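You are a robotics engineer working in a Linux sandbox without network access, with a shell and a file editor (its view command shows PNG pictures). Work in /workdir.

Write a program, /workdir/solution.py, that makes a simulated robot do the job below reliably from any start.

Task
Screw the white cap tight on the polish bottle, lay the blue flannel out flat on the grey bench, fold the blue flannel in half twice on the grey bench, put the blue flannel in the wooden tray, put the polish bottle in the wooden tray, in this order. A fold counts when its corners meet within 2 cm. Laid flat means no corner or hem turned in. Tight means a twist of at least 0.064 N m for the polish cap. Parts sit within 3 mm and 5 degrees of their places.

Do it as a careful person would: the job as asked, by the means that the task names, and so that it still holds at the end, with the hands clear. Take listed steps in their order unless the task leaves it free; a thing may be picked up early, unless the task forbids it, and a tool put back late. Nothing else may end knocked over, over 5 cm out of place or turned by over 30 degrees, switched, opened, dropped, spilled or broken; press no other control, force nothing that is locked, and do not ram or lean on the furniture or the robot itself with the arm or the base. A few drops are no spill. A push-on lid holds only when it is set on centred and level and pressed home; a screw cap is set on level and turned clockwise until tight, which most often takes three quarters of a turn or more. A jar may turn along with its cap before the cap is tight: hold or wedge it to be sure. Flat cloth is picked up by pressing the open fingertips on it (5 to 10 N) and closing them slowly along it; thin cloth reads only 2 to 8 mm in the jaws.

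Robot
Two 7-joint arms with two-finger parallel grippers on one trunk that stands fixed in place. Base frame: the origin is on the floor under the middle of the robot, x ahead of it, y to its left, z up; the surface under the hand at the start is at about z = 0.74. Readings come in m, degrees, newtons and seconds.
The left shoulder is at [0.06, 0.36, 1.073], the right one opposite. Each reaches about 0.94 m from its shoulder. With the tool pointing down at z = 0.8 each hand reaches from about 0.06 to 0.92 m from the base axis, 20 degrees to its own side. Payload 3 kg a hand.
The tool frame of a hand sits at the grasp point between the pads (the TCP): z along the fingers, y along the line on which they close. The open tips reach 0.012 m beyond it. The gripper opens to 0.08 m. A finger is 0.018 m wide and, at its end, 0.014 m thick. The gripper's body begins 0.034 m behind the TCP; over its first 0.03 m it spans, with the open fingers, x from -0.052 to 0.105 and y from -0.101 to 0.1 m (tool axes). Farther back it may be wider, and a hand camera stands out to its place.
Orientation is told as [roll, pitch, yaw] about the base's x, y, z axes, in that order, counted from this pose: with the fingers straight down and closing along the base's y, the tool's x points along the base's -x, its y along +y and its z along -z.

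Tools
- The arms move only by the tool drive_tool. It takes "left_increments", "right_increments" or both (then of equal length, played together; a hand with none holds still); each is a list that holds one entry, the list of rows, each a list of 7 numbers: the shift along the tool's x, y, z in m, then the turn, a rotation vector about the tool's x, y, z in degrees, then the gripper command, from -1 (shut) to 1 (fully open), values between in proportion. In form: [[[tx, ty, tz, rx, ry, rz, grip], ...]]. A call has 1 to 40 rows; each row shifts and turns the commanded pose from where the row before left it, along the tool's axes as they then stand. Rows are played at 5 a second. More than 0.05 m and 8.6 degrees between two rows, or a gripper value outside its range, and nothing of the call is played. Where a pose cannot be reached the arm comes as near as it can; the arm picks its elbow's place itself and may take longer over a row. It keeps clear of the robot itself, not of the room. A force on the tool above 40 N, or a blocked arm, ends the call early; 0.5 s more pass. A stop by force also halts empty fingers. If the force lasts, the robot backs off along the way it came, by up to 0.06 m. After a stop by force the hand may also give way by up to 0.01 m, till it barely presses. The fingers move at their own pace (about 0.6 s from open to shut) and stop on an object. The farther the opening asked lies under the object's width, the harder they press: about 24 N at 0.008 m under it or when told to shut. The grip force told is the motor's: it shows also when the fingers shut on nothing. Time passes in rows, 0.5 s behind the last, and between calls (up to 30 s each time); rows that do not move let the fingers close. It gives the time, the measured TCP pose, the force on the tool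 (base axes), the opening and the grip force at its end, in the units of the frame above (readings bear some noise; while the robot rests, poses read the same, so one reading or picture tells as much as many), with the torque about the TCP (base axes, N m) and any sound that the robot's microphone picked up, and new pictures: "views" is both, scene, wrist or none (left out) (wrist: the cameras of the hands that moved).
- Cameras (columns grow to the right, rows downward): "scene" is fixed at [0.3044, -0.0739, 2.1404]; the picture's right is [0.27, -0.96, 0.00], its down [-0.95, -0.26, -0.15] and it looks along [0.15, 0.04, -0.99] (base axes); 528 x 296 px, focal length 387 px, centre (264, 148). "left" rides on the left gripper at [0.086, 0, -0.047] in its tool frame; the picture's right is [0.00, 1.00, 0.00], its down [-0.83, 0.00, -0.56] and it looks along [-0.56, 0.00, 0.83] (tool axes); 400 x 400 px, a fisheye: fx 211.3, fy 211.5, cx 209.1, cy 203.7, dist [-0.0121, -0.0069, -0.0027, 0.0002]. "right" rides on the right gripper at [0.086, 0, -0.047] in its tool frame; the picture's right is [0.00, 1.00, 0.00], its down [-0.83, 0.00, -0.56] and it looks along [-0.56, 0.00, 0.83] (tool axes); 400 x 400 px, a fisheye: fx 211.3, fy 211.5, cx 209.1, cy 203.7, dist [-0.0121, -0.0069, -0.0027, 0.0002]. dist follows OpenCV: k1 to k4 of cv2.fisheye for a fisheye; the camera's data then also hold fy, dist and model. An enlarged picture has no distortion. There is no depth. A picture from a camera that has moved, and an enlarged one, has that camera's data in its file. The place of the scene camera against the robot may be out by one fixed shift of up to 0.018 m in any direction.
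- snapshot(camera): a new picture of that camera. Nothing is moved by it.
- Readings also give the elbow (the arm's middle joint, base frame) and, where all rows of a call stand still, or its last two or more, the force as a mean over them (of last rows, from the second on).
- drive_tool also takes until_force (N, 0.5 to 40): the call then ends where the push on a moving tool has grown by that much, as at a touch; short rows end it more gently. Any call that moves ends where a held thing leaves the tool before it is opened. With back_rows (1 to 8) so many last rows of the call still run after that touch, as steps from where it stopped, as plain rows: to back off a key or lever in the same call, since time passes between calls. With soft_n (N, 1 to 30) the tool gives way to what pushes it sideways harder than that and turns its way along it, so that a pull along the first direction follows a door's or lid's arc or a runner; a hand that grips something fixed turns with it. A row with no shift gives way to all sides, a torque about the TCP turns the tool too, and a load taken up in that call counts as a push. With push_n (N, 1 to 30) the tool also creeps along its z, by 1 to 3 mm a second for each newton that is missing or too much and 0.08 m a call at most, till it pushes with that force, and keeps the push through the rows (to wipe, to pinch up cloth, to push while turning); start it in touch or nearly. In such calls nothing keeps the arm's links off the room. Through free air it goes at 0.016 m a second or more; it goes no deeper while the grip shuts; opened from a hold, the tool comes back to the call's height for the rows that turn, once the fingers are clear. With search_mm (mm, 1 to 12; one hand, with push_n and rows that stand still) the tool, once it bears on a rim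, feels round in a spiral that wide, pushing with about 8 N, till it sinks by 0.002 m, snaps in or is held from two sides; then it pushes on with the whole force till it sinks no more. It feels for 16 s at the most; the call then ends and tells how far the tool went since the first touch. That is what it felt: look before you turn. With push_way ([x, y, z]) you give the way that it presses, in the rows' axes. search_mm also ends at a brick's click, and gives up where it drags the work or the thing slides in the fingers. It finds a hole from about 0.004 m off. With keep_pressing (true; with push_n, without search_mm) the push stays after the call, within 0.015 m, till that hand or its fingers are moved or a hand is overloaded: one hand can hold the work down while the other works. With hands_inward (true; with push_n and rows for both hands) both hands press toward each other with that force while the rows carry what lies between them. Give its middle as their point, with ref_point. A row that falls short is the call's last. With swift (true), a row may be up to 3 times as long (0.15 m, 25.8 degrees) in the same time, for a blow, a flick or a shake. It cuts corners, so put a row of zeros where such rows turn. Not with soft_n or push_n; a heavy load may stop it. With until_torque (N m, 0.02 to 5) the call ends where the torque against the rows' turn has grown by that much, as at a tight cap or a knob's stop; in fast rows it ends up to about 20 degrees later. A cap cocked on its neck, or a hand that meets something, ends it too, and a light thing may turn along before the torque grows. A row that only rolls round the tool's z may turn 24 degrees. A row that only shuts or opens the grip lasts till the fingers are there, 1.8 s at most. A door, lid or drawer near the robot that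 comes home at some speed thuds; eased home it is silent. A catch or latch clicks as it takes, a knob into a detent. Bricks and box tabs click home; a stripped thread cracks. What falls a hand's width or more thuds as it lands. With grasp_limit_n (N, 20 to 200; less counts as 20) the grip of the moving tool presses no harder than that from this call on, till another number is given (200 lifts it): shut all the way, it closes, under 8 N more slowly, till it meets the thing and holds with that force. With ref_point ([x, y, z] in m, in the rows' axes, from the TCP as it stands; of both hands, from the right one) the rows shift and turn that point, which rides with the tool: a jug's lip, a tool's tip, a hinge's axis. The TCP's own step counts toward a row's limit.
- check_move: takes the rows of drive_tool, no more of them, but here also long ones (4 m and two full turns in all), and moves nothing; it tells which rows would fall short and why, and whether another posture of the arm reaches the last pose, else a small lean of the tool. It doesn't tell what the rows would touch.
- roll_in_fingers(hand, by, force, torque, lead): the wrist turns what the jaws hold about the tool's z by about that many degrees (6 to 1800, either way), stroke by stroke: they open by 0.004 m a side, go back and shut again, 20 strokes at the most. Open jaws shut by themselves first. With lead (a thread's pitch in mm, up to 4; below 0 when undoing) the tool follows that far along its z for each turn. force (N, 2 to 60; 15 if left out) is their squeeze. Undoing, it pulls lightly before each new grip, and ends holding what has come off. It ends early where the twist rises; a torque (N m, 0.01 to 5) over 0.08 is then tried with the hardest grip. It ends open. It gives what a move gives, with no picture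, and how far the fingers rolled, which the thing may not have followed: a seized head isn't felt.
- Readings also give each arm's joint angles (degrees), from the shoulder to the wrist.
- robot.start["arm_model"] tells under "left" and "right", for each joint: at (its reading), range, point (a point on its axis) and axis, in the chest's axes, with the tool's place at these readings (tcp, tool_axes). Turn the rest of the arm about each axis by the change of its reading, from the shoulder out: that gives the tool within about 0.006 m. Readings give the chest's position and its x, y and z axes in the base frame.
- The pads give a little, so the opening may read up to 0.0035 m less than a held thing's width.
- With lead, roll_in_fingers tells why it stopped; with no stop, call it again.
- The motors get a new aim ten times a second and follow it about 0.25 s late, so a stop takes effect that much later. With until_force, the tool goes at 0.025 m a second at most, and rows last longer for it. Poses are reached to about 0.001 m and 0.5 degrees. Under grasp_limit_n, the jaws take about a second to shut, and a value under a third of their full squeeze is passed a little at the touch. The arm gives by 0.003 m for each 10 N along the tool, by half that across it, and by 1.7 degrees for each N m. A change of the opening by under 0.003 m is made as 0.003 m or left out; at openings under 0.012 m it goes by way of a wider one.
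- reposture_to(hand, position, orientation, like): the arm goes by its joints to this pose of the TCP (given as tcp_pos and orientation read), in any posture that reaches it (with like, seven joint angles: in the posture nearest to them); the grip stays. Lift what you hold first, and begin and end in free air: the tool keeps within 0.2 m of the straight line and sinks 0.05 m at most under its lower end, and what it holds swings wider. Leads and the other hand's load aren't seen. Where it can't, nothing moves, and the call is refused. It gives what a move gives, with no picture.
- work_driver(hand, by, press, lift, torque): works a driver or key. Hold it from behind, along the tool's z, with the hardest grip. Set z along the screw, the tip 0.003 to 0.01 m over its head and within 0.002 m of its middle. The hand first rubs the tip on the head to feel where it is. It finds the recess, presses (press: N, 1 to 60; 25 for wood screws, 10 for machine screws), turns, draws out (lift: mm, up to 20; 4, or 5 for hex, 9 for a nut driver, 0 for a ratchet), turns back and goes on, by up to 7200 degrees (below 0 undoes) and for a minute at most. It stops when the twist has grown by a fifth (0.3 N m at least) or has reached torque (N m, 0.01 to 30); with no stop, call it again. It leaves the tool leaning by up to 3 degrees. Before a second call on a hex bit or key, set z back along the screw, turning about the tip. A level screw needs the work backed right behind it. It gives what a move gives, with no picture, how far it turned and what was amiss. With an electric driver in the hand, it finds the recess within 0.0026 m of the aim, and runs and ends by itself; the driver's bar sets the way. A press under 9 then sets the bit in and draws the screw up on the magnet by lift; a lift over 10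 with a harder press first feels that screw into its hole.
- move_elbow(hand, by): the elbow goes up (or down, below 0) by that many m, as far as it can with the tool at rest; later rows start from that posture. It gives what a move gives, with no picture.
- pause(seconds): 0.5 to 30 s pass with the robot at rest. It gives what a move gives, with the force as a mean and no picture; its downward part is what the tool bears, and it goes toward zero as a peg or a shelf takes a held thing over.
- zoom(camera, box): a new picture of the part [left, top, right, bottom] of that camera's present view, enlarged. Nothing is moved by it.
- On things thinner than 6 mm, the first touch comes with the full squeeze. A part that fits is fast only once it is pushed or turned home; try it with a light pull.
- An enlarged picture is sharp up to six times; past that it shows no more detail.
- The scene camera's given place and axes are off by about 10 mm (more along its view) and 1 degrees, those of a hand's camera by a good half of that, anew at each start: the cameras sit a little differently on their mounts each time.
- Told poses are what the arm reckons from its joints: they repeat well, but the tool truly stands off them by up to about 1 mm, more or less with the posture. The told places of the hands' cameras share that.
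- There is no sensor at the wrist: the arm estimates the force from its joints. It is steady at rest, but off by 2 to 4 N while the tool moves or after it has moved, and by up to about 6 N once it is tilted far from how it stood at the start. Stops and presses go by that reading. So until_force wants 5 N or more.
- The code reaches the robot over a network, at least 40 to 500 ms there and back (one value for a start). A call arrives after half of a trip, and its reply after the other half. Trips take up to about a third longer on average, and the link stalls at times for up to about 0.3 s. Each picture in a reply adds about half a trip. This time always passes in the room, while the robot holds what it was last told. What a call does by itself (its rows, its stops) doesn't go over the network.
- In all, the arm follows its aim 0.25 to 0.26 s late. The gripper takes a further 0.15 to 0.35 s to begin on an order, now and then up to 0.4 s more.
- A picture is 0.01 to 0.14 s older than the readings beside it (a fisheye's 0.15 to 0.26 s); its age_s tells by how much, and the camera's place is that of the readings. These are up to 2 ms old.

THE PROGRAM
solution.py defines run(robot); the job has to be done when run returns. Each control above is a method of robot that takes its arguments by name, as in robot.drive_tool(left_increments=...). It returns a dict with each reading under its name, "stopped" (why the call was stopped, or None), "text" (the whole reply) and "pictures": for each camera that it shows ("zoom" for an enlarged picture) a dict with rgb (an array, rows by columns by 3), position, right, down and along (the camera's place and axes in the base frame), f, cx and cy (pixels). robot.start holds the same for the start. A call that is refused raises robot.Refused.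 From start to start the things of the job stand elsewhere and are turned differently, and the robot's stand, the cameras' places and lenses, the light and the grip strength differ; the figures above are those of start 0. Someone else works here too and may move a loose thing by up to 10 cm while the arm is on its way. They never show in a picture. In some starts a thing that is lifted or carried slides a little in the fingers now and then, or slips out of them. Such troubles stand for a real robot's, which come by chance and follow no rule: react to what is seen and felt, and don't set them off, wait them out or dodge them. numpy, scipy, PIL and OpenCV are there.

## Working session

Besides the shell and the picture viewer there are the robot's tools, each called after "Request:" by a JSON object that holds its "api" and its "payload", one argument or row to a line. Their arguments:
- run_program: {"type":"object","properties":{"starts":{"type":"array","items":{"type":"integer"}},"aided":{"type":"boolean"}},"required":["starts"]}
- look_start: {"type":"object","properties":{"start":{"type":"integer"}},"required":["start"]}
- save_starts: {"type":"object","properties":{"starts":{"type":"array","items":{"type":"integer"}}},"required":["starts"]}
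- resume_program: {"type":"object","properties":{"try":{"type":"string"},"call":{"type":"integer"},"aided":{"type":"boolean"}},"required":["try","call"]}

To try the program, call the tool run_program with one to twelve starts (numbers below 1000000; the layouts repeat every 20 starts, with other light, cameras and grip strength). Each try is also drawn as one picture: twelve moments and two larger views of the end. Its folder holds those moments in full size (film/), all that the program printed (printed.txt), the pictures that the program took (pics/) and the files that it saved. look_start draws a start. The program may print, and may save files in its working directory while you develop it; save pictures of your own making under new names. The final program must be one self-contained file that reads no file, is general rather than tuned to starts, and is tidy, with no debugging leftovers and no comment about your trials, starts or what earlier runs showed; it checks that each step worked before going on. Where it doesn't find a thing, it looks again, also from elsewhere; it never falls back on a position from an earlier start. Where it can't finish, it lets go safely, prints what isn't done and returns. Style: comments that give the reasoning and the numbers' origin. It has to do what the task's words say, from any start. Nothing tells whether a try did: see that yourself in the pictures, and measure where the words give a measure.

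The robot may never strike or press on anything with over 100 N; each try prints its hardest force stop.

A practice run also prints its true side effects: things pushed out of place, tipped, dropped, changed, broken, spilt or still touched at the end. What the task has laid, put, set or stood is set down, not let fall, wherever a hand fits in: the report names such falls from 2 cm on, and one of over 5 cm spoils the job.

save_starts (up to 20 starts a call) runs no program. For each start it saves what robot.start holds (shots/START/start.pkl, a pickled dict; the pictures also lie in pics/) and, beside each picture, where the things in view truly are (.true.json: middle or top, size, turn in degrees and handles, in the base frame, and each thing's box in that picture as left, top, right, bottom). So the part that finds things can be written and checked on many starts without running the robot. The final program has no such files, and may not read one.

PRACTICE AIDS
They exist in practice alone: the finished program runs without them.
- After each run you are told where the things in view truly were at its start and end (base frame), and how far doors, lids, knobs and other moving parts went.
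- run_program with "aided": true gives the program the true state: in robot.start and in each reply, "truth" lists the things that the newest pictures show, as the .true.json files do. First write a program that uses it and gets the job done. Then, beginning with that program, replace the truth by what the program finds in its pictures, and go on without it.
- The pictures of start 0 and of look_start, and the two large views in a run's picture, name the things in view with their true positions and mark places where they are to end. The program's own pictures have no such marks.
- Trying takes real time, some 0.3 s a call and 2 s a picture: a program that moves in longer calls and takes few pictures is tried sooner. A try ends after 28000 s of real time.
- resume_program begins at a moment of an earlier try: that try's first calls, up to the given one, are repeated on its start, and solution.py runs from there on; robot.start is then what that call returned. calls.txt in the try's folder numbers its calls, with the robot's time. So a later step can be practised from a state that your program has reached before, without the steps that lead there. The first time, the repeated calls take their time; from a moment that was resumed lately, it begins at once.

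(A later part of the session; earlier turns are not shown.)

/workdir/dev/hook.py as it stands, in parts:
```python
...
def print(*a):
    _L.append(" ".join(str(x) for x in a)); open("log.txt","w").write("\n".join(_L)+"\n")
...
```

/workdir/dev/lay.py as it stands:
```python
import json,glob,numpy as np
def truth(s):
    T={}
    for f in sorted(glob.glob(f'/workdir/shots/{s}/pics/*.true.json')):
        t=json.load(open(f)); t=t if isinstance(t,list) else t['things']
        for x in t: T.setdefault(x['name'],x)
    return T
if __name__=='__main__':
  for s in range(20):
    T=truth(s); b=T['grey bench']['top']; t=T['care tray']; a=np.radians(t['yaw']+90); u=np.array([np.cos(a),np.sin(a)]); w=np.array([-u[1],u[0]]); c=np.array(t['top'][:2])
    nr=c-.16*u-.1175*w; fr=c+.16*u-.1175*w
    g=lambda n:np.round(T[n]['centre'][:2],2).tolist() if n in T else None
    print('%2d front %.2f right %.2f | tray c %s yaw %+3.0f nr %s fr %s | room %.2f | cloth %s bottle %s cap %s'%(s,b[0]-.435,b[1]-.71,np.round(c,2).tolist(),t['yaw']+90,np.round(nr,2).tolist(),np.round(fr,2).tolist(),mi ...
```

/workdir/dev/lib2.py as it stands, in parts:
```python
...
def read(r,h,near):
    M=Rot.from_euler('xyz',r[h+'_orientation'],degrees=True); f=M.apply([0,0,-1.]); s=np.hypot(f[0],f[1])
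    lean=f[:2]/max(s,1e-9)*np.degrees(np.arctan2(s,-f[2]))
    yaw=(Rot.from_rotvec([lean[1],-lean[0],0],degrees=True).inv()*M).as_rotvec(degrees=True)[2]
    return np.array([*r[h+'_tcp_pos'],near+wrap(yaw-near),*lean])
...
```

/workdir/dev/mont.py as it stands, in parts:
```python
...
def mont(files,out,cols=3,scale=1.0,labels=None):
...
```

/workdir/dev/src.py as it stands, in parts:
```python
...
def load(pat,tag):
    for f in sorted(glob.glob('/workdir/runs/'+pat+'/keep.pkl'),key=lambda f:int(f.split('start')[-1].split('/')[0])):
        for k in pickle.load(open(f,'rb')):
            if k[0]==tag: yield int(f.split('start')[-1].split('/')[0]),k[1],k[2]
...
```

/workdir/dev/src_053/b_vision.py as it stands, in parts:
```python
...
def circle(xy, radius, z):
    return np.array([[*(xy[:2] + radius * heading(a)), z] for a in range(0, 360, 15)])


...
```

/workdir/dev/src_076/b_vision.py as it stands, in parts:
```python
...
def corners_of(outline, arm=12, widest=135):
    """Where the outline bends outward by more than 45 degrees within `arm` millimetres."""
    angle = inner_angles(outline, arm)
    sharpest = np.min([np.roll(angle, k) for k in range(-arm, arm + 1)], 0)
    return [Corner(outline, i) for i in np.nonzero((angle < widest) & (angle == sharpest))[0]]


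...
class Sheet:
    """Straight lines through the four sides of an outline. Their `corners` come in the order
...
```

View /workdir/dev/m.png

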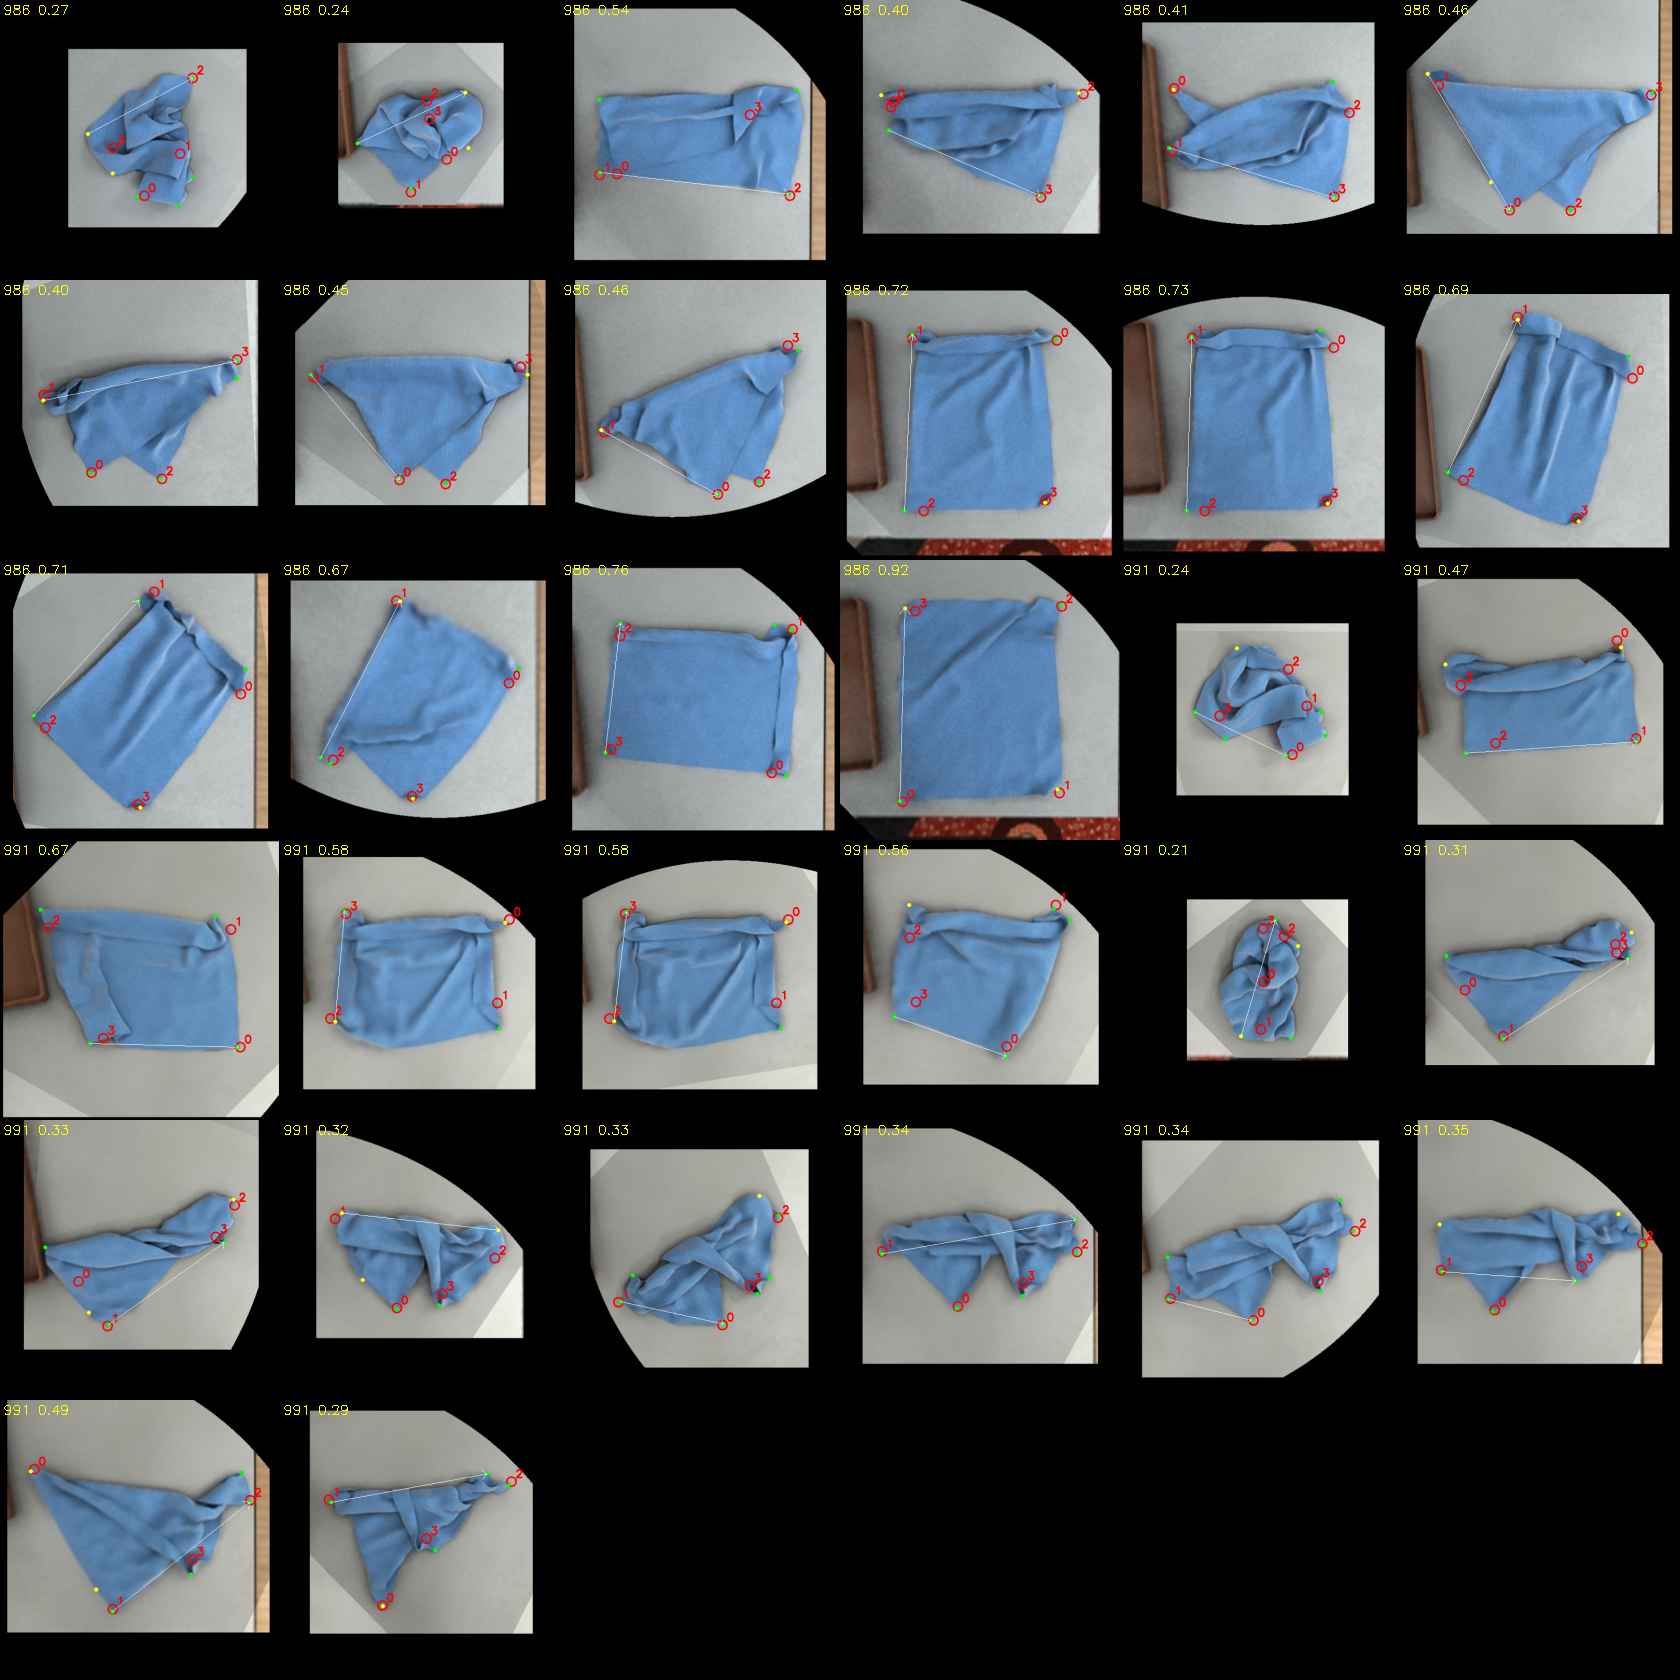

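```bash
cd /workdir; cat dev/src.py; cat > /tmp/f.py <<'EOF'
exec(open('/workdir/dev/src.py').read())
D=pickle.load(open('/tmp/looks.pkl','rb'))
def feats(rgb,origin,outline):
    level=np.log(cv2.GaussianBlur(rgb.astype('f4').mean(2),(0,0),1.0)+8)
    t=np.roll(outline,-4,0)-np.roll(outline,4,0); t/=np.linalg.norm(t,axis=1)[:,None]; n=np.c_[t[:,1],-t[:,0]]
    def at(im,ds):
        p=((outline[None]+np.array(ds)[:,None,None]*1e-3*n[None]-origin)*1000-0.5).astype('f4')
        return cv2.remap(im,p[...,0],p[...,1],cv2.INTER_LINEAR,borderMode=cv2.BORDER_REPLICATE)
    shade=at(level,[14,16,18]).mean(0)-at(level,[4,5,6]).mean(0)
    g=np.hypot(*np.gradient(cv2.GaussianBlur(level,(0,0),1.5)))
    rough=at(g,[-7,-10,-13,-16]).max(0)
    return shade,rough,level,g
R=[]
for di,(name,rgb,origin,outline,C,lo) in enumerate(D):
    if name[:3]<'026': continue
    d=np.linalg.norm(C[:,None,:2]-C[None,:,:2],axis=-1)+np.eye(4)
    if d.min()<0.03 and lo<0.55 and Sheet(outline).dent<0.015: continue
    shade,rough,level,g=feats(rgb,origin,outline); N=len(outline)
    for c in corners_of(outline):
        e=np.linalg.norm(C[:,:2]-c.tip,axis=1); k=e.argmin()
        sides=[(c.index+s*np.arange(8,45))%N for s in(-1,1)]
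        R.append((di,c.index,e[k],C[k,2],c.flaw,c.angle,max(shade[i].mean() for i in sides),min(shade[i].mean() for i in sides),max(rough[i[8:]].mean() for i in sides),max(np.percentile(rough[i[8:]],90) for i in sides),lo))
R=np.array(R); np.save('/tmp/R.npy',R)
true=R[:,2]<0.012; ps=R[:,2]>0.025
print(len(R),true.sum(),ps.sum())
for j,nm in zip(range(4,10),'flaw angle shademax shademin rough rough90'.split()):
    for t,m in(('T',true&(R[:,3]<0.746)),('Thi',true&(R[:,3]>=0.746)),('P',ps&(R[:,4]<3))): print(nm,t,m.sum(),np.round(np.percentile(R[m,j],[2,10,25,50,75,90,98]),3))
EOF
python3 /tmp/f.py
```

```text
import glob
for f in sorted(glob.glob('/workdir/src/*.py')): exec(open(f).read())
def keep(*a): pass
import pickle,sys; sys.path.insert(0,'/workdir/dev'); from mont import mont
def load(pat,tag):
    for f in sorted(glob.glob('/workdir/runs/'+pat+'/keep.pkl'),key=lambda f:int(f.split('start')[-1].split('/')[0])):
        for k in pickle.load(open(f,'rb')):
            if k[0]==tag: yield int(f.split('start')[-1].split('/')[0]),k[1],k[2]
def top(plan): return np.ascontiguousarray(np.clip(plan.rgb,0,255).astype('u1')[:,:,::-1].transpose(1,0,2)[::-1,::-1])
1595 931 540
flaw T 757 [0.248 0.382 0.517 0.737 1.105 2.282 5.112]
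flaw Thi 174 [0.401 0.543 0.695 0.928 1.497 3.576 5.332]
flaw P 331 [0.482 0.933 1.391 1.862 2.416 2.758 2.935]
angle T 757 [ 54.995  79.883  86.415  89.994  95.626 100.921 129.774]
angle Thi 174 [ 28.582  73.771  82.317  86.552  90.587  96.307 121.311]
angle P 331 [ 75.505  88.073  95.945 107.522 114.242 122.986 127.489]
shademax T 757 [-0.019  0.006  0.033  0.07   0.142  0.267  0.439]
shademax Thi 174 [-0.004  0.064  0.077  0.09   0.15   0.249  0.399]
shademax P 331 [0.055 0.112 0.141 0.187 0.253 0.359 0.48 ]
shademin T 757 [-0.791 -0.057  0.001  0.034  0.063  0.132  0.182]
shademin Thi 174 [-0.043  0.01   0.035  0.044  0.067  0.147  0.25 ]
shademin P 331 [-0.092  0.042  0.08   0.113  0.153  0.191  0.273]
rough T 757 [0.004 0.005 0.006 0.009 0.013 0.028 0.09 ]
rough Thi 174 [0.006 0.007 0.008 0.009 0.017 0.059 0.105]
rough P 331 [0.006 0.01  0.016 0.026 0.051 0.076 0.124]
rough90 T 757 [0.006 0.007 0.009 0.012 0.02  0.049 0.14 ]
rough90 Thi 174 [0.008 0.01  0.012 0.015 0.025 0.094 0.176]
rough90 P 331 [0.008 0.015 0.026 0.047 0.086 0.139 0.185]
```

```bash
cd /workdir; cat > /tmp/g.py <<'EOF'
import numpy as np,itertools
from scipy.optimize import minimize
R=np.load('/tmp/R.npy'); R=R[R[:,4]<3]
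true=R[:,2]<0.012; ps=R[:,2]>0.025; m=true|ps; R=R[m]; y=true[m]*2.-1
X=dict(flaw=R[:,4],ang=np.abs(R[:,5]-88),smax=np.clip(R[:,6],0.03,.3),smin=np.clip(R[:,7],0,.2),rough=np.log(np.clip(R[:,8],.006,.06)),r90=np.log(np.clip(R[:,9],.008,.08)))
for n in (1,2,3,4):
  out=[]
  for ks in itertools.combinations(X,n):
    A=np.c_[np.ones(len(y)),*[X[k] for k in ks]]
    r=minimize(lambda w:np.logaddexp(0,-y*(A@w)).mean(),np.zeros(n+1)); s=A@r.x
    out.append((round(r.fun,3),ks,np.round(r.x,2).tolist(),round((s[y>0]>0).mean(),2),round((s[y<0]<0).mean(),2)))
  for o in sorted(out)[:3]: print(o)
EOF
python3 /tmp/g.py
```

```text
(np.float64(0.395), ('flaw',), [3.89, -2.29], np.float64(0.92), np.float64(0.57))
(np.float64(0.399), ('r90',), [-6.73, -2.04], np.float64(0.91), np.float64(0.59))
(np.float64(0.409), ('rough',), [-7.78, -2.08], np.float64(0.92), np.float64(0.56))
(np.float64(0.326), ('flaw', 'r90'), [-2.47, -1.7, -1.51], np.float64(0.92), np.float64(0.73))
(np.float64(0.331), ('ang', 'r90'), [-4.38, -0.11, -1.75], np.float64(0.92), np.float64(0.74))
(np.float64(0.332), ('flaw', 'rough'), [-3.0, -1.73, -1.49], np.float64(0.91), np.float64(0.69))
(np.float64(0.309), ('ang', 'smin', 'r90'), [-1.39, -0.11, -13.45, -1.23], np.float64(0.92), np.float64(0.75))
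(np.float64(0.31), ('flaw', 'smin', 'r90'), [-0.07, -1.63, -11.29, -1.07], np.float64(0.91), np.float64(0.74))
(np.float64(0.314), ('flaw', 'ang', 'r90'), [-2.61, -1.11, -0.06, -1.52], np.float64(0.93), np.float64(0.76))
(np.float64(0.297), ('flaw', 'ang', 'smin', 'r90'), [-0.14, -0.96, -0.06, -12.01, -1.08], np.float64(0.92), np.float64(0.77))
(np.float64(0.302), ('flaw', 'ang', 'smin', 'rough'), [-0.21, -0.99, -0.06, -12.63, -1.01], np.float64(0.92), np.float64(0.77))
(np.float64(0.304), ('flaw', 'ang', 'smax', 'r90'), [-0.54, -0.95, -0.06, -6.22, -1.18], np.float64(0.92), np.float64(0.77))
```

```bash
cd /workdir; cat > /tmp/h.py <<'EOF'
exec(open('/workdir/dev/src.py').read())
D=pickle.load(open('/tmp/looks.pkl','rb')); R=np.load('/tmp/R.npy'); R=R[R[:,4]<3]
s=-0.07-1.63*R[:,4]-11.29*np.clip(R[:,7],0,.2)-1.07*np.log(np.clip(R[:,9],.008,.08))
ims=[];L=[]
rng=np.random.default_rng(0)
for sel in ((R[:,2]>0.025)&(s>0.5),(R[:,2]<0.012)&(s<-0.3)):
  idx=np.nonzero(sel)[0]; print(len(idx))
  for i in rng.permutation(idx)[:32]:
    name,rgb,origin,outline,C,lo=D[int(R[i,0])]; o=outline[int(R[i,1])]-0.075
    im=cv2.warpAffine(np.ascontiguousarray(rgb[:,:,::-1]),np.c_[np.eye(2),(origin-o)*1000],(150,150)); im=np.clip(im*1.3,0,255).astype('u1')
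    im=cv2.resize(im,(200,200))
    for p in C: cv2.circle(im,tuple(((p[:2]-o)*1333).astype(int).tolist()),3,(0,0,255),1)
    ims.append(im); L.append('%s %.1f %.2f'%(name[:3]+name[9:],s[i],lo))
mont(ims,'/workdir/dev/m.png',8,1,L)
EOF
python3 /tmp/h.py
```

```text
55
60
```

View /workdir/dev/m.png

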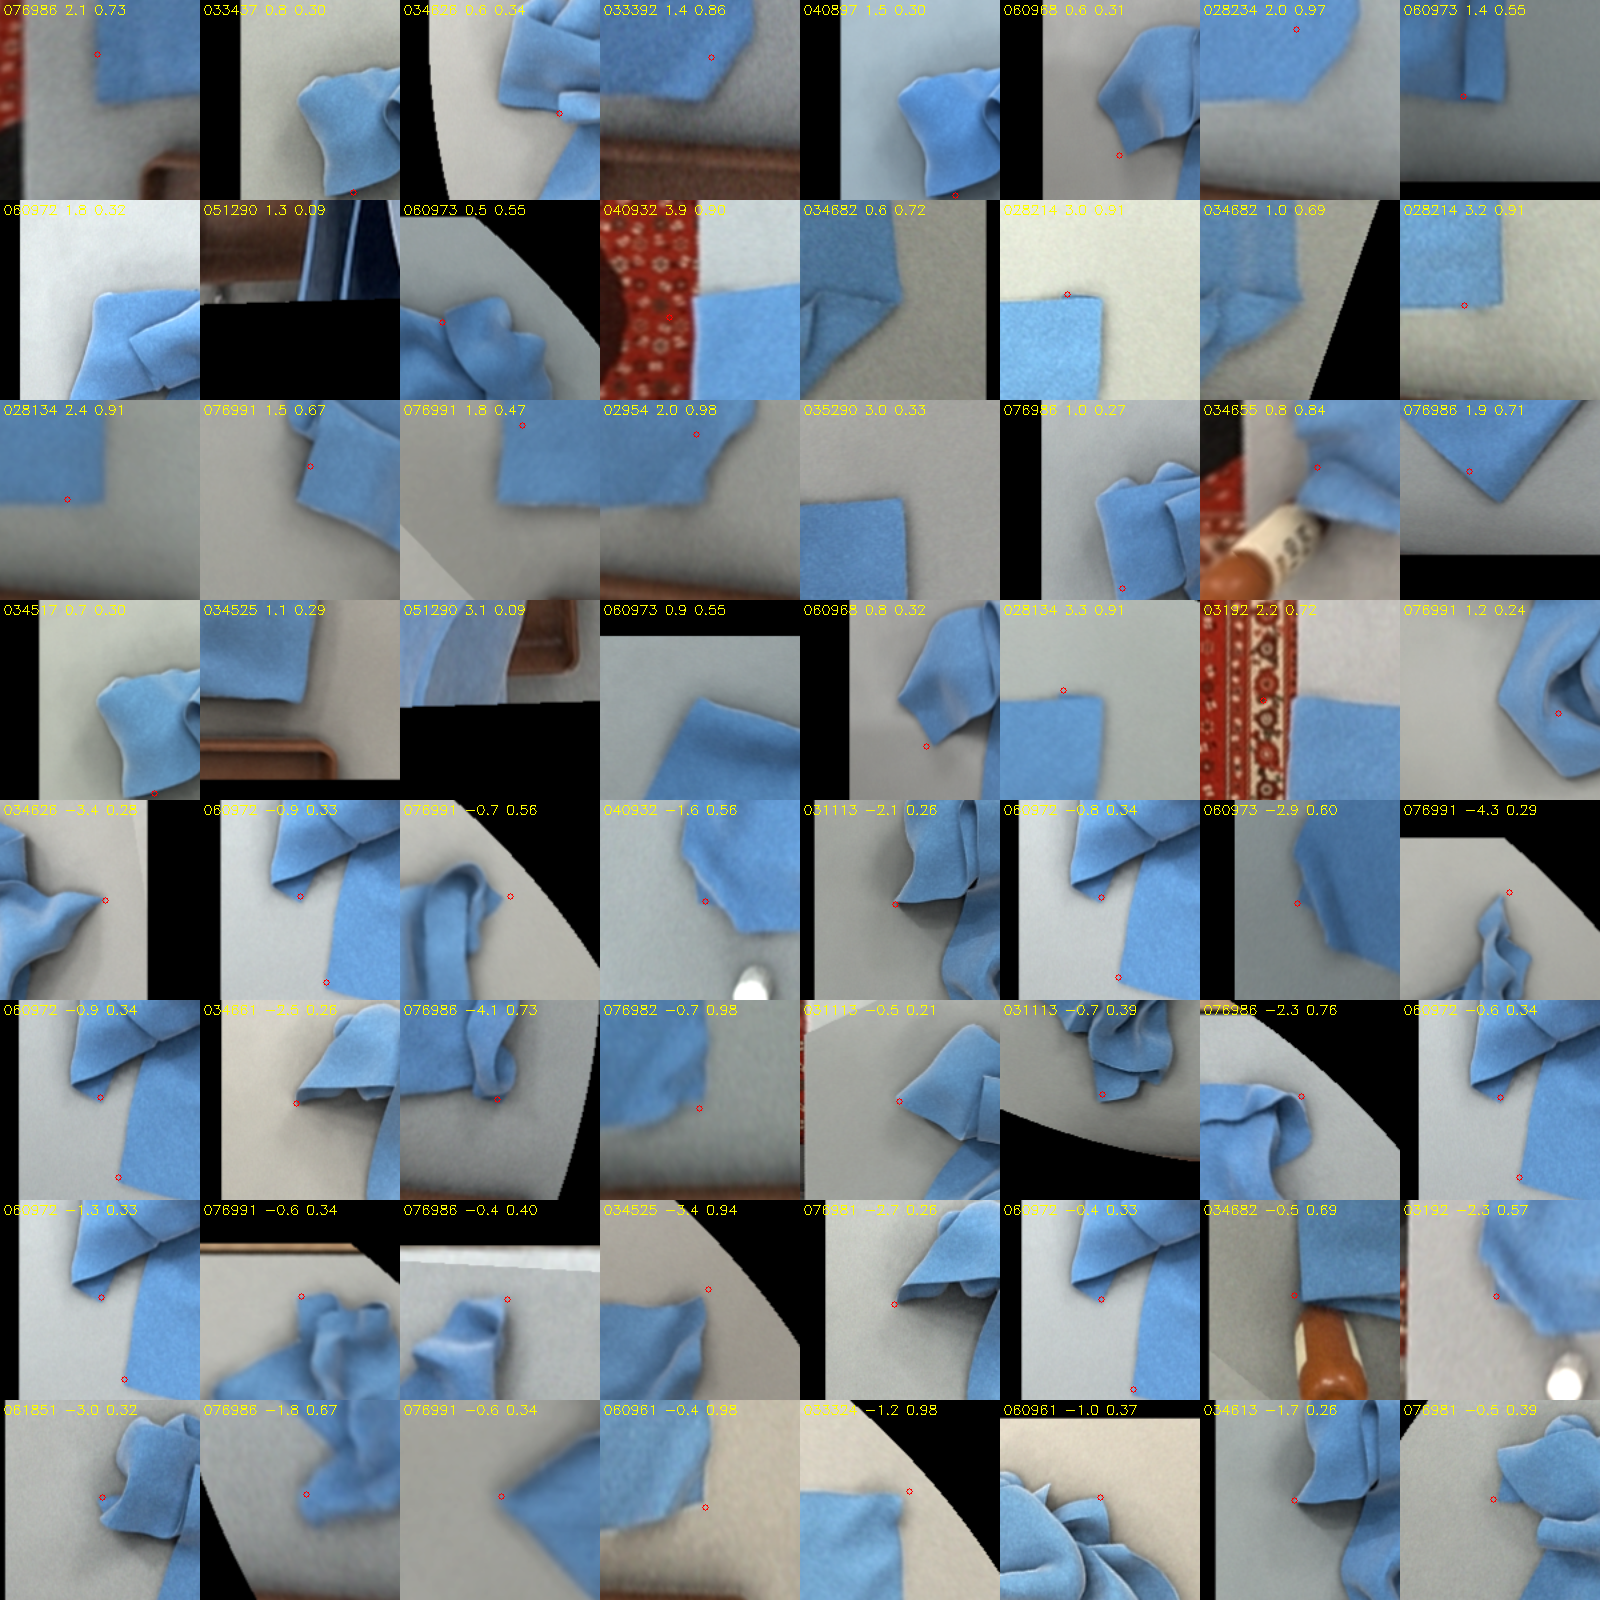

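```bash
cd /workdir; for s in 986 991; do echo == $s; grep -E "^cal" runs/076_start$s/log.txt | sed 's/.*site/site/'; awk '/^S look/{f=1} f' runs/076_start$s/log.txt | grep -E "^take|^apart|^S look|trouble|check.*short|pinch:773|bring_near" | sed -E 's/^S look .*\]\] ([0-9.]+) .*/-- look \1/; s/t[0-9]+\+[0-9.]+\([0-9]+\) //' | cut -c1-170; done; python3 dev/lay.py
```

```text
== 986
site 0.261 -0.21383783976159645 [0.504, -0.062] 5.430681333886043
-- look 0.27
take right 0 [0.58, -0.474] [-0.577, 0.817] 0.48756447723498486
73 pinch:773 r[0.562, -0.45, 0.82][0, 0, 125] w34.0 F[0, -2, 0]  
take left -90 [0.466, -0.272] [-0.106, -0.994] 3.0
82 pinch:773 l[0.463, -0.302, 0.82][0, 0, 174] w33.5 F[1, 1, 0]  
# trouble the flannel is not in both hands
-- look 0.24
take right 0 [0.476, -0.396] [-0.983, 0.182] 3.0
97 pinch:773 r[0.448, -0.391, 0.82][0, 0, 170] w34.0 F[3, -1, 0]  
take left -90 [0.386, -0.195] [-0.029, -1.0] 0.408157776684532
106 pinch:773 l[0.385, -0.224, 0.82][0, 0, 178] w34.3 F[1, 1, 0]  
apart 0.3161 {'left': 0.0026, 'right': 0.0026}
-- look 0.54
take right 0 [0.419, -0.604] [0.834, 0.551] 0.44543979838460557
128 pinch:773 r[0.444, -0.588, 0.82][0, 0, 34] w33.5 F[0, -2, 1]  
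take left -90 [0.458, -0.239] [0.64, -0.769] 0.5542216329028044
137 pinch:773 l[0.476, -0.261, 0.82][0, 0, -140] w33.9 F[2, 1, 0]  
apart 0.32689999999999997 {'left': 0.0032, 'right': 0.0026}
-- look 0.4
take right 90 [0.524, -0.244] [0.129, -0.992] 2.269530937012142
158 pinch:773 r[0.527, -0.273, 0.82][0, 0, 8] w34.3 F[1, -1, 0]  
163 bring_near:867 r[0.449, -0.274, 0.791][0, 0, 7] w1.7 F[1, -1, -1]  
-- look 0.41
take right 0 [0.387, -0.506] [0.856, 0.518] 0.5763795519939874
172 pinch:773 r[0.411, -0.49, 0.82][0, 0, 31] w33.7 F[1, -2, 0]  
take right -90 [0.389, -0.507] [0.825, 0.565] 1.3093903031459033
179 pinch:773 r[0.413, -0.489, 0.82][0, 0, -56] w34.0 F[1, 0, 0]  
take left 0 [0.479, -0.2] [0.116, -0.993] 1.9580583457314509
188 pinch:773 l[0.482, -0.229, 0.82][0, 0, -83] w33.7 F[2, 1, 1]  
apart 0.3656 {'left': 0.0029, 'right': 0.0026}
-- look 0.46
take right 90 [0.586, -0.226] [0.426, -0.905] 1.6310976204165493
209 pinch:773 r[0.598, -0.252, 0.82][0, 0, 25] w33.8 F[1, -1, -1]  
take right 0 [0.605, -0.241] [-0.286, -0.958] 2.8282034686976956
216 pinch:773 r[0.596, -0.269, 0.82][0, 0, -107] w34.0 F[2, -1, 1]  
221 bring_near:867 r[0.477, -0.27, 0.791][0, 0, -106] w3.9 F[2, -1, -1]  
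-- look 0.4
take right 0 [0.581, -0.595] [-0.775, 0.632] 0.6717574397440286
230 pinch:773 r[0.558, -0.576, 0.821][0, 0, 141] w33.6 F[0, -1, 0]  
take right -90 [0.56, -0.603] [-0.566, 0.824] 0.7761001703593375
237 pinch:773 r[0.543, -0.579, 0.819][0, 0, 34] w34.0 F[1, -1, 0]  
take left 0 [0.52, -0.229] [-0.307, -0.952] 2.9934158666054707
246 pinch:773 l[0.511, -0.257, 0.82][0, 0, -108] w33.6 F[3, 0, 4]  
apart 0.3669 {'left': 0.0037, 'right': 0.0032}
-- look 0.45
take right 90 [0.564, -0.236] [0.152, -0.988] 3.0
267 pinch:773 r[0.568, -0.264, 0.82][0, 0, 9] w34.3 F[2, -2, 1]  
272 bring_near:867 r[0.473, -0.268, 0.791][0, 0, 9] w7.0 F[2, -1, -2]  
-- look 0.46
take right 0 [0.329, -0.432] [0.941, 0.338] 0.3521786843189869
282 pinch:773 r[0.357, -0.422, 0.82][2, 3, 20] w33.8 F[-1, 0, 0]  
take left -90 [0.441, -0.215] [0.736, -0.677] 1.45553344541379
291 pinch:773 l[0.464, -0.234, 0.82][0, 0, -133] w33.7 F[1, 1, 2]  
apart 0.2329 {'left': 0.0036, 'right': 0.0026}
-- look 0.72
take right 0 [0.642, -0.236] [-0.365, -0.931] 0.8886180693531975
312 pinch:773 r[0.632, -0.262, 0.82][0, 0, -111] w34.4 F[3, 0, -2]  
# trouble a pose was out of reach
-- look 0.73
take right 0 [0.648, -0.234] [-0.297, -0.955] 0.7346834380967793
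324 pinch:773 r[0.64, -0.262, 0.821][0, 0, -107] w34.4 F[2, -1, 0]  
330 hang_and_lay:882 check left hand would fall short: row 10 (row 10: the arm would meet the other arm; short by 0.027 m and 4.0 degrees; another posture of the arm reac
332 hang_and_lay:882 check left hand would fall short: row 10 (row 10: the arm would meet the other arm; short by 0.032 m and 5.0 degrees; another posture of the arm reac
334 hang_and_lay:882 check left hand would fall short: row 10 (row 10: the arm would meet the other arm; short by 0.027 m and 4.0 degrees; another posture of the arm reac
336 hang_and_lay:882 check left hand would fall short: row 10, 11 (row 10: the arm would meet the other arm; short by 0.018 m and 3.0 degrees; another posture of the arm 
337 take:789 check left hand would fall short: row 10, 11 (row 10: the arm would meet the other arm; short by 0.018 m and 3.0 degrees; another posture of the arm reaches 
338 take:789 check left hand would fall short: row 10, 11 (row 10: the arm would meet the other arm; short by 0.018 m and 1.0 degrees; another posture of the arm reaches 
339 take:789 check left hand would fall short: row 10, 11 (row 10: the arm would meet the other arm; short by 0.018 m and 3.0 degrees; another posture of the arm reaches 
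-- look 0.69
take right 0 [0.737, -0.336] [-0.797, -0.604] 0.6607093202544607
349 pinch:773 r[0.714, -0.354, 0.819][0, 0, -142] w33.7 F[1, 0, -2]  
355 hang_and_lay:882 check left hand would fall short: row 10 (row 10: the arm would meet the other arm; short by 0.021 m and 4.0 degrees; another posture of the arm reac
357 hang_and_lay:882 check left hand would fall short: row 10, 11 (row 10: the arm would meet the other arm; short by 0.013 m and 3.0 degrees; another posture of the arm 
359 hang_and_lay:882 check left hand would fall short: row 10 (row 10: the arm would meet the other arm; short by 0.004 m and 1.0 degrees; another posture of the arm reac
-- look 0.71
take right 90 [0.565, -0.219] [-0.123, -0.992] 0.2767096124753972
374 pinch:773 r[0.561, -0.248, 0.82][0, 0, -7] w34.2 F[1, -1, 0]  
379 bring_near:867 r[0.48, -0.26, 0.791][0, 0, -7] w2.7 F[1, -2, -1]  
-- look 0.67
take right 0 [0.764, -0.386] [-0.992, 0.125] 3.0
388 pinch:773 r[0.736, -0.383, 0.821][0, 0, 173] w34.2 F[2, -2, -1]  
take left -90 [0.474, -0.239] [0.988, -0.152] 1.8531231033244044
397 pinch:773 l[0.502, -0.244, 0.82][0, 0, -99] w34.4 F[2, 1, 0]  
apart 0.2828 {'left': 0.0029, 'right': 0.0023}
-- look 0.76
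take right 0 [0.674, -0.26] [-0.943, -0.333] 3.0
419 pinch:773 r[0.646, -0.27, 0.821][0, 0, -161] w33.6 F[1, -1, 0]  
take left -90 [0.46, -0.221] [0.247, -0.969] 3.0
428 pinch:773 l[0.468, -0.249, 0.82][0, 0, -166] w34.5 F[1, 1, 1]  
apart 0.2072 {'left': 0.0021, 'right': 0.0024}
-- look 0.92
== 991
site 0.41 -0.060248465564541956 [0.766, 0.104] 10.470600298621006
-- look 0.24
take right 0 [0.537, -0.322] [1.0, -0.023] 3.0
75 pinch:773 r[0.565, -0.322, 0.821][0, 0, -1] w34.5 F[0, 0, -2]  
take left -90 [0.602, -0.136] [0.321, -0.947] 3.0
84 pinch:773 l[0.611, -0.164, 0.82][0, 0, -161] w33.8 F[1, 0, -1]  
apart 0.24639999999999995 {'left': 0.0028, 'right': 0.003}
-- look 0.47
take right 0 [0.62, -0.433] [0.658, 0.753] 1.2657432358440965
106 pinch:773 r[0.64, -0.412, 0.819][0, 0, 49] w34.0 F[0, 0, -2]  
take right -90 [0.629, -0.439] [0.516, 0.856] 1.7922341129339896
113 pinch:773 r[0.644, -0.414, 0.82][0, 0, -31] w34.0 F[-1, -1, 0]  
take left 0 [0.604, -0.121] [0.75, -0.661] 0.9210611320986102
122 pinch:773 l[0.625, -0.139, 0.82][0, 0, -42] w33.6 F[2, -1, 0]  
take left -90 [0.589, -0.118] [0.8, -0.6] 1.79961898274514
129 pinch:773 l[0.612, -0.136, 0.821][0, 0, -127] w34.0 F[1, 0, 0]  
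take left 0 [0.611, -0.116] [0.66, -0.751] 0.9843110026930317
136 pinch:773 l[0.63, -0.138, 0.82][0, 0, -49] w34.0 F[2, 0, 0]  
apart 0.2506 {'left': 0.0025, 'right': 0.0023}
-- look 0.67
take right 0 [0.544, -0.397] [0.649, 0.761] 0.6778922693050562
157 pinch:773 r[0.563, -0.375, 0.82][0, 0, 50] w33.6 F[0, 0, 1]  
take left -90 [0.54, -0.128] [0.926, -0.377] 0.7089713298985549
166 pinch:773 l[0.568, -0.138, 0.82][0, 0, -112] w33.6 F[0, 1, 1]  
apart 0.2899 {'left': 0.0023, 'right': 0.0025}
-- look 0.58
take right 0 [0.801, -0.113] [-0.735, -0.678] 2.8686255797868965
187 pinch:773 r[0.78, -0.128, 0.829][1, 0, -141] w33.8 F[0, 0, -1]  right hand out of reach, approached as far as the arm can: row 2 (row 2: joint 3, 7 at its end (1 is a
# trouble a pose was out of reach
-- look 0.58
take right 0 [0.582, -0.398] [0.598, 0.801] 0.8866918713022909
193 pinch:773 r[0.599, -0.375, 0.82][0, 0, 53] w33.8 F[1, 0, 0]  
take left -90 [0.594, -0.078] [0.225, -0.974] 3.0
202 pinch:773 l[0.6, -0.107, 0.82][0, 0, -167] w33.8 F[0, 0, 0]  
apart 0.2549 {'left': 0.0035, 'right': 0.0023}
-- look 0.56
take right 0 [0.521, -0.288] [0.903, 0.429] 1.3956405227788906
223 pinch:773 r[0.547, -0.276, 0.82][0, 0, 25] w34.0 F[0, 0, 1]  
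take left -90 [0.585, -0.088] [0.604, -0.797] 3.0
232 pinch:773 l[0.602, -0.11, 0.82][0, 0, -143] w34.5 F[1, 1, 1]  
# trouble the flannel is not in both hands
-- look 0.21
take right 0 [0.669, -0.226] [-0.904, 0.427] 1.1840637602914952
247 pinch:773 r[0.644, -0.214, 0.82][0, 0, 155] w34.0 F[0, 0, 1]  
253 hang_and_lay:882 check left hand would fall short: row 10, 11, 12, 13 (row 10: the arm would meet the other arm; short by 0.017 m and 2.0 degrees; another posture of 
take left -90 [0.462, -0.156] [0.721, -0.693] 3.0
258 pinch:773 l[0.483, -0.177, 0.82][0, 0, -134] w34.0 F[1, 0, 0]  
take left 0 [0.483, -0.162] [0.746, -0.666] 3.0
265 pinch:773 l[0.505, -0.181, 0.819][0, 0, -42] w34.0 F[1, 0, 1]  
apart 0.28890000000000005 {'left': 0.0023, 'right': 0.0037}
-- look 0.31
take right 90 [0.606, -0.178] [0.997, -0.082] 0.8089391580809633
287 pinch:773 r[0.635, -0.18, 0.82][0, 0, 86] w34.5 F[0, -1, 0]  
292 bring_near:867 r[0.579, -0.142, 0.79][0, 0, 85] w2.5 F[2, -1, -2]  
-- look 0.33
take right 0 [0.711, -0.36] [0.649, 0.76] 3.0
301 pinch:773 r[0.73, -0.338, 0.82][0, 0, 50] w34.0 F[0, 0, -2]  
take left -90 [0.54, -0.148] [0.988, -0.152] 1.1135580894880355
310 pinch:773 l[0.569, -0.153, 0.82][0, 0, -99] w34.0 F[0, 1, 1]  
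apart 0.2939 {'left': 0.0023, 'right': 0.0021}
-- look 0.32
take right 90 [0.801, -0.165] [-0.914, -0.407] 1.801690775575831
331 pinch:773 r[0.774, -0.177, 0.821][0, 0, -66] w34.3 F[-1, 0, 0]  
336 bring_near:867 r[0.602, -0.133, 0.791][0, 0, -66] w3.0 F[2, 0, 0]  
-- look 0.33
take right 0 [0.781, -0.358] [-0.892, 0.452] 1.6860449196204184
347 pinch:773 r[0.755, -0.345, 0.82][0, 0, 153] w34.0 F[0, -2, -2]  
take left -90 [0.637, -0.111] [-0.928, -0.372] 3.0
356 pinch:773 l[0.61, -0.122, 0.82][0, 0, 112] w34.5 F[0, 0, 1]  
apart 0.31520000000000004 {'left': 0.0046, 'right': 0.0023}
-- look 0.34
take right 90 [0.684, -0.087] [0.731, -0.682] 1.1272930551894418
377 pinch:773 r[0.707, -0.107, 0.82][0, 0, 47] w34.0 F[1, 0, 0]  
382 bring_near:867 r[0.625, -0.111, 0.79][0, 0, 47] w2.5 F[2, 0, 0]  
-- look 0.34
take right 0 [0.762, -0.372] [-0.994, 0.11] 3.0
391 pinch:773 r[0.733, -0.368, 0.82][0, 0, 174] w33.8 F[0, 0, 0]  
take left -90 [0.655, -0.068] [-0.636, -0.772] 2.930873321557391
400 pinch:773 l[0.637, -0.09, 0.821][0, 0, 140] w34.0 F[0, 1, 0]  
take left 0 [0.644, -0.093] [-0.642, -0.767] 3.0
407 pinch:773 l[0.626, -0.115, 0.82][0, 0, -130] w34.0 F[2, 1, 1]  
apart 0.3124 {'left': 0.0016, 'right': 0.0025}
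-- look 0.35
take right 0 [0.69, -0.497] [0.479, 0.878] 1.5537650769845084
428 pinch:773 r[0.704, -0.472, 0.819][0, 0, 61] w34.0 F[1, 0, -1]  
take left -90 [0.563, -0.216] [0.997, -0.073] 0.3995729790922664
437 pinch:773 l[0.591, -0.219, 0.821][0, 0, -94] w34.3 F[0, 0, 0]  
apart 0.3659 {'left': 0.0016, 'right': 0.0018}
-- look 0.49
take right 0 [0.663, -0.485] [0.674, 0.739] 0.746302332102328
458 pinch:773 r[0.683, -0.463, 0.82][0, 0, 48] w33.6 F[-2, -1, 1]  
take left -90 [0.458, -0.251] [1.0, -0.004] 0.6608583422415916
467 pinch:773 l[0.487, -0.25, 0.819][0, 0, -90] w34.0 F[1, 1, 1]  
apart 0.3069 {'left': 0.0023, 'right': 0.0023}
-- look 0.29
take right 90 [0.703, -0.097] [0.107, -0.994] 2.5280723878598623
488 pinch:773 r[0.705, -0.125, 0.82][0, 0, 6] w34.5 F[0, 2, 0]  
493 bring_near:867 r[0.61, -0.123, 0.79][0, 0, 6] w2.3 F[1, -2, -2]  
 0 front 0.31 right -0.59 | tray c [0.64, -0.01] yaw -12 nr [0.46, -0.1] fr [0.77, -0.16] | room 0.43 | cloth [0.52, -0.34] bottle [0.39, -0.17] cap [0.39, -0.02]
 1 front 0.31 right -0.59 | tray c [0.62, 0.02] yaw  +2 nr [0.46, -0.1] fr [0.78, -0.09] | room 0.49 | cloth [0.58, -0.37] bottle [0.41, 0.14] cap [0.32, -0.17]
 2 front 0.36 right -0.54 | tray c [0.75, 0.08] yaw  -1 nr [0.59, -0.03] fr [0.91, -0.04] | room 0.50 | cloth [0.63, -0.33] bottle [0.52, -0.02] cap [0.5, 0.06]
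 3 front 0.41 right -0.49 | tray c [0.71, 0.1] yaw  +3 nr [0.56, -0.02] fr [0.88, -0.0] | room 0.47 | cloth [0.63, -0.26] bottle [0.44, 0.3] cap [0.46, -0.03]
 4 front 0.31 right -0.59 | tray c [0.62, -0.02] yaw  +3 nr [0.46, -0.14] fr [0.78, -0.13] | room 0.45 | cloth [0.53, -0.34] bottle [0.37, -0.09] cap [0.37, -0.02]
 5 front 0.26 right -0.44 | tray c [0.63, 0.15] yaw  +0 nr [0.47, 0.04] fr [0.79, 0.04] | room 0.48 | cloth [0.51, -0.22] bottle [0.4, 0.24] cap [0.41, 0.01]
 6 front 0.26 right -0.64 | tray c [0.51, -0.06] yaw  +6 nr [0.36, -0.2] fr [0.68, -0.16] | room 0.45 | cloth [0.45, -0.41] bottle [0.39, -0.25] cap [0.3, 0.14]
 7 front 0.31 right -0.59 | tray c [0.72, 0.01] yaw +11 nr [0.58, -0.13] fr [0.9, -0.07] | room 0.46 | cloth [0.6, -0.4] bottle [0.48, -0.01] cap [0.36, 0.11]
 8 front 0.26 right -0.34 | tray c [0.62, 0.26] yaw  +2 nr [0.46, 0.14] fr [0.78, 0.15] | room 0.48 | cloth [0.47, -0.08] bottle [0.4, 0.23] cap [0.44, 0.05]
 9 front 0.36 right -0.54 | tray c [0.72, 0.03] yaw  -2 nr [0.56, -0.08] fr [0.88, -0.09] | room 0.45 | cloth [0.57, -0.32] bottle [0.49, 0.13] cap [0.48, 0.04]
10 front 0.26 right -0.64 | tray c [0.54, -0.04] yaw  -3 nr [0.38, -0.15] fr [0.7, -0.17] | room 0.48 | cloth [0.53, -0.47] bottle [0.32, 0.03] cap [0.32, -0.07]
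11 front 0.41 right -0.49 | tray c [0.77, 0.11] yaw +11 nr [0.63, -0.04] fr [0.95, 0.02] | room 0.45 | cloth [0.63, -0.28] bottle [0.55, -0.06] cap [0.5, 0.18]
12 front 0.41 right -0.59 | tray c [0.75, 0.01] yaw  +5 nr [0.6, -0.12] fr [0.92, -0.09] | room 0.47 | cloth [0.68, -0.38] bottle [0.5, 0.05] cap [0.53, -0.1]
13 front 0.41 right -0.49 | tray c [0.72, 0.08] yaw  +5 nr [0.57, -0.05] fr [0.89, -0.02] | room 0.44 | cloth [0.61, -0.26] bottle [0.46, 0.25] cap [0.44, -0.03]
14 front 0.26 right -0.54 | tray c [0.56, 0.05] yaw  +8 nr [0.42, -0.09] fr [0.73, -0.04] | room 0.45 | cloth [0.54, -0.29] bottle [0.34, -0.01] cap [0.35, 0.17]
15 front 0.26 right -0.44 | tray c [0.61, 0.14] yaw  -7 nr [0.44, 0.04] fr [0.75, -0.0] | room 0.44 | cloth [0.48, -0.21] bottle [0.3, -0.01] cap [0.37, 0.25]
16 front 0.41 right -0.69 | tray c [0.7, -0.09] yaw  -2 nr [0.54, -0.2] fr [0.86, -0.22] | room 0.48 | cloth [0.71, -0.46] bottle [0.49, 0.03] cap [0.46, -0.16]
17 front 0.26 right -0.64 | tray c [0.63, -0.03] yaw  -1 nr [0.47, -0.14] fr [0.79, -0.15] | room 0.50 | cloth [0.5, -0.39] bottle [0.34, 0.04] cap [0.37, -0.28]
18 front 0.36 right -0.54 | tray c [0.73, 0.03] yaw  -1 nr [0.57, -0.08] fr [0.89, -0.09] | room 0.46 | cloth [0.66, -0.28] bottle [0.49, 0.03] cap [0.47, 0.16]
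19 front 0.36 right -0.59 | tray c [0.62, -0.02] yaw  -1 nr [0.46, -0.13] fr [0.78, -0.14] | room 0.45 | cloth [0.68, -0.34] bottle [0.44, -0.21] cap [0.43, 0.15]
```

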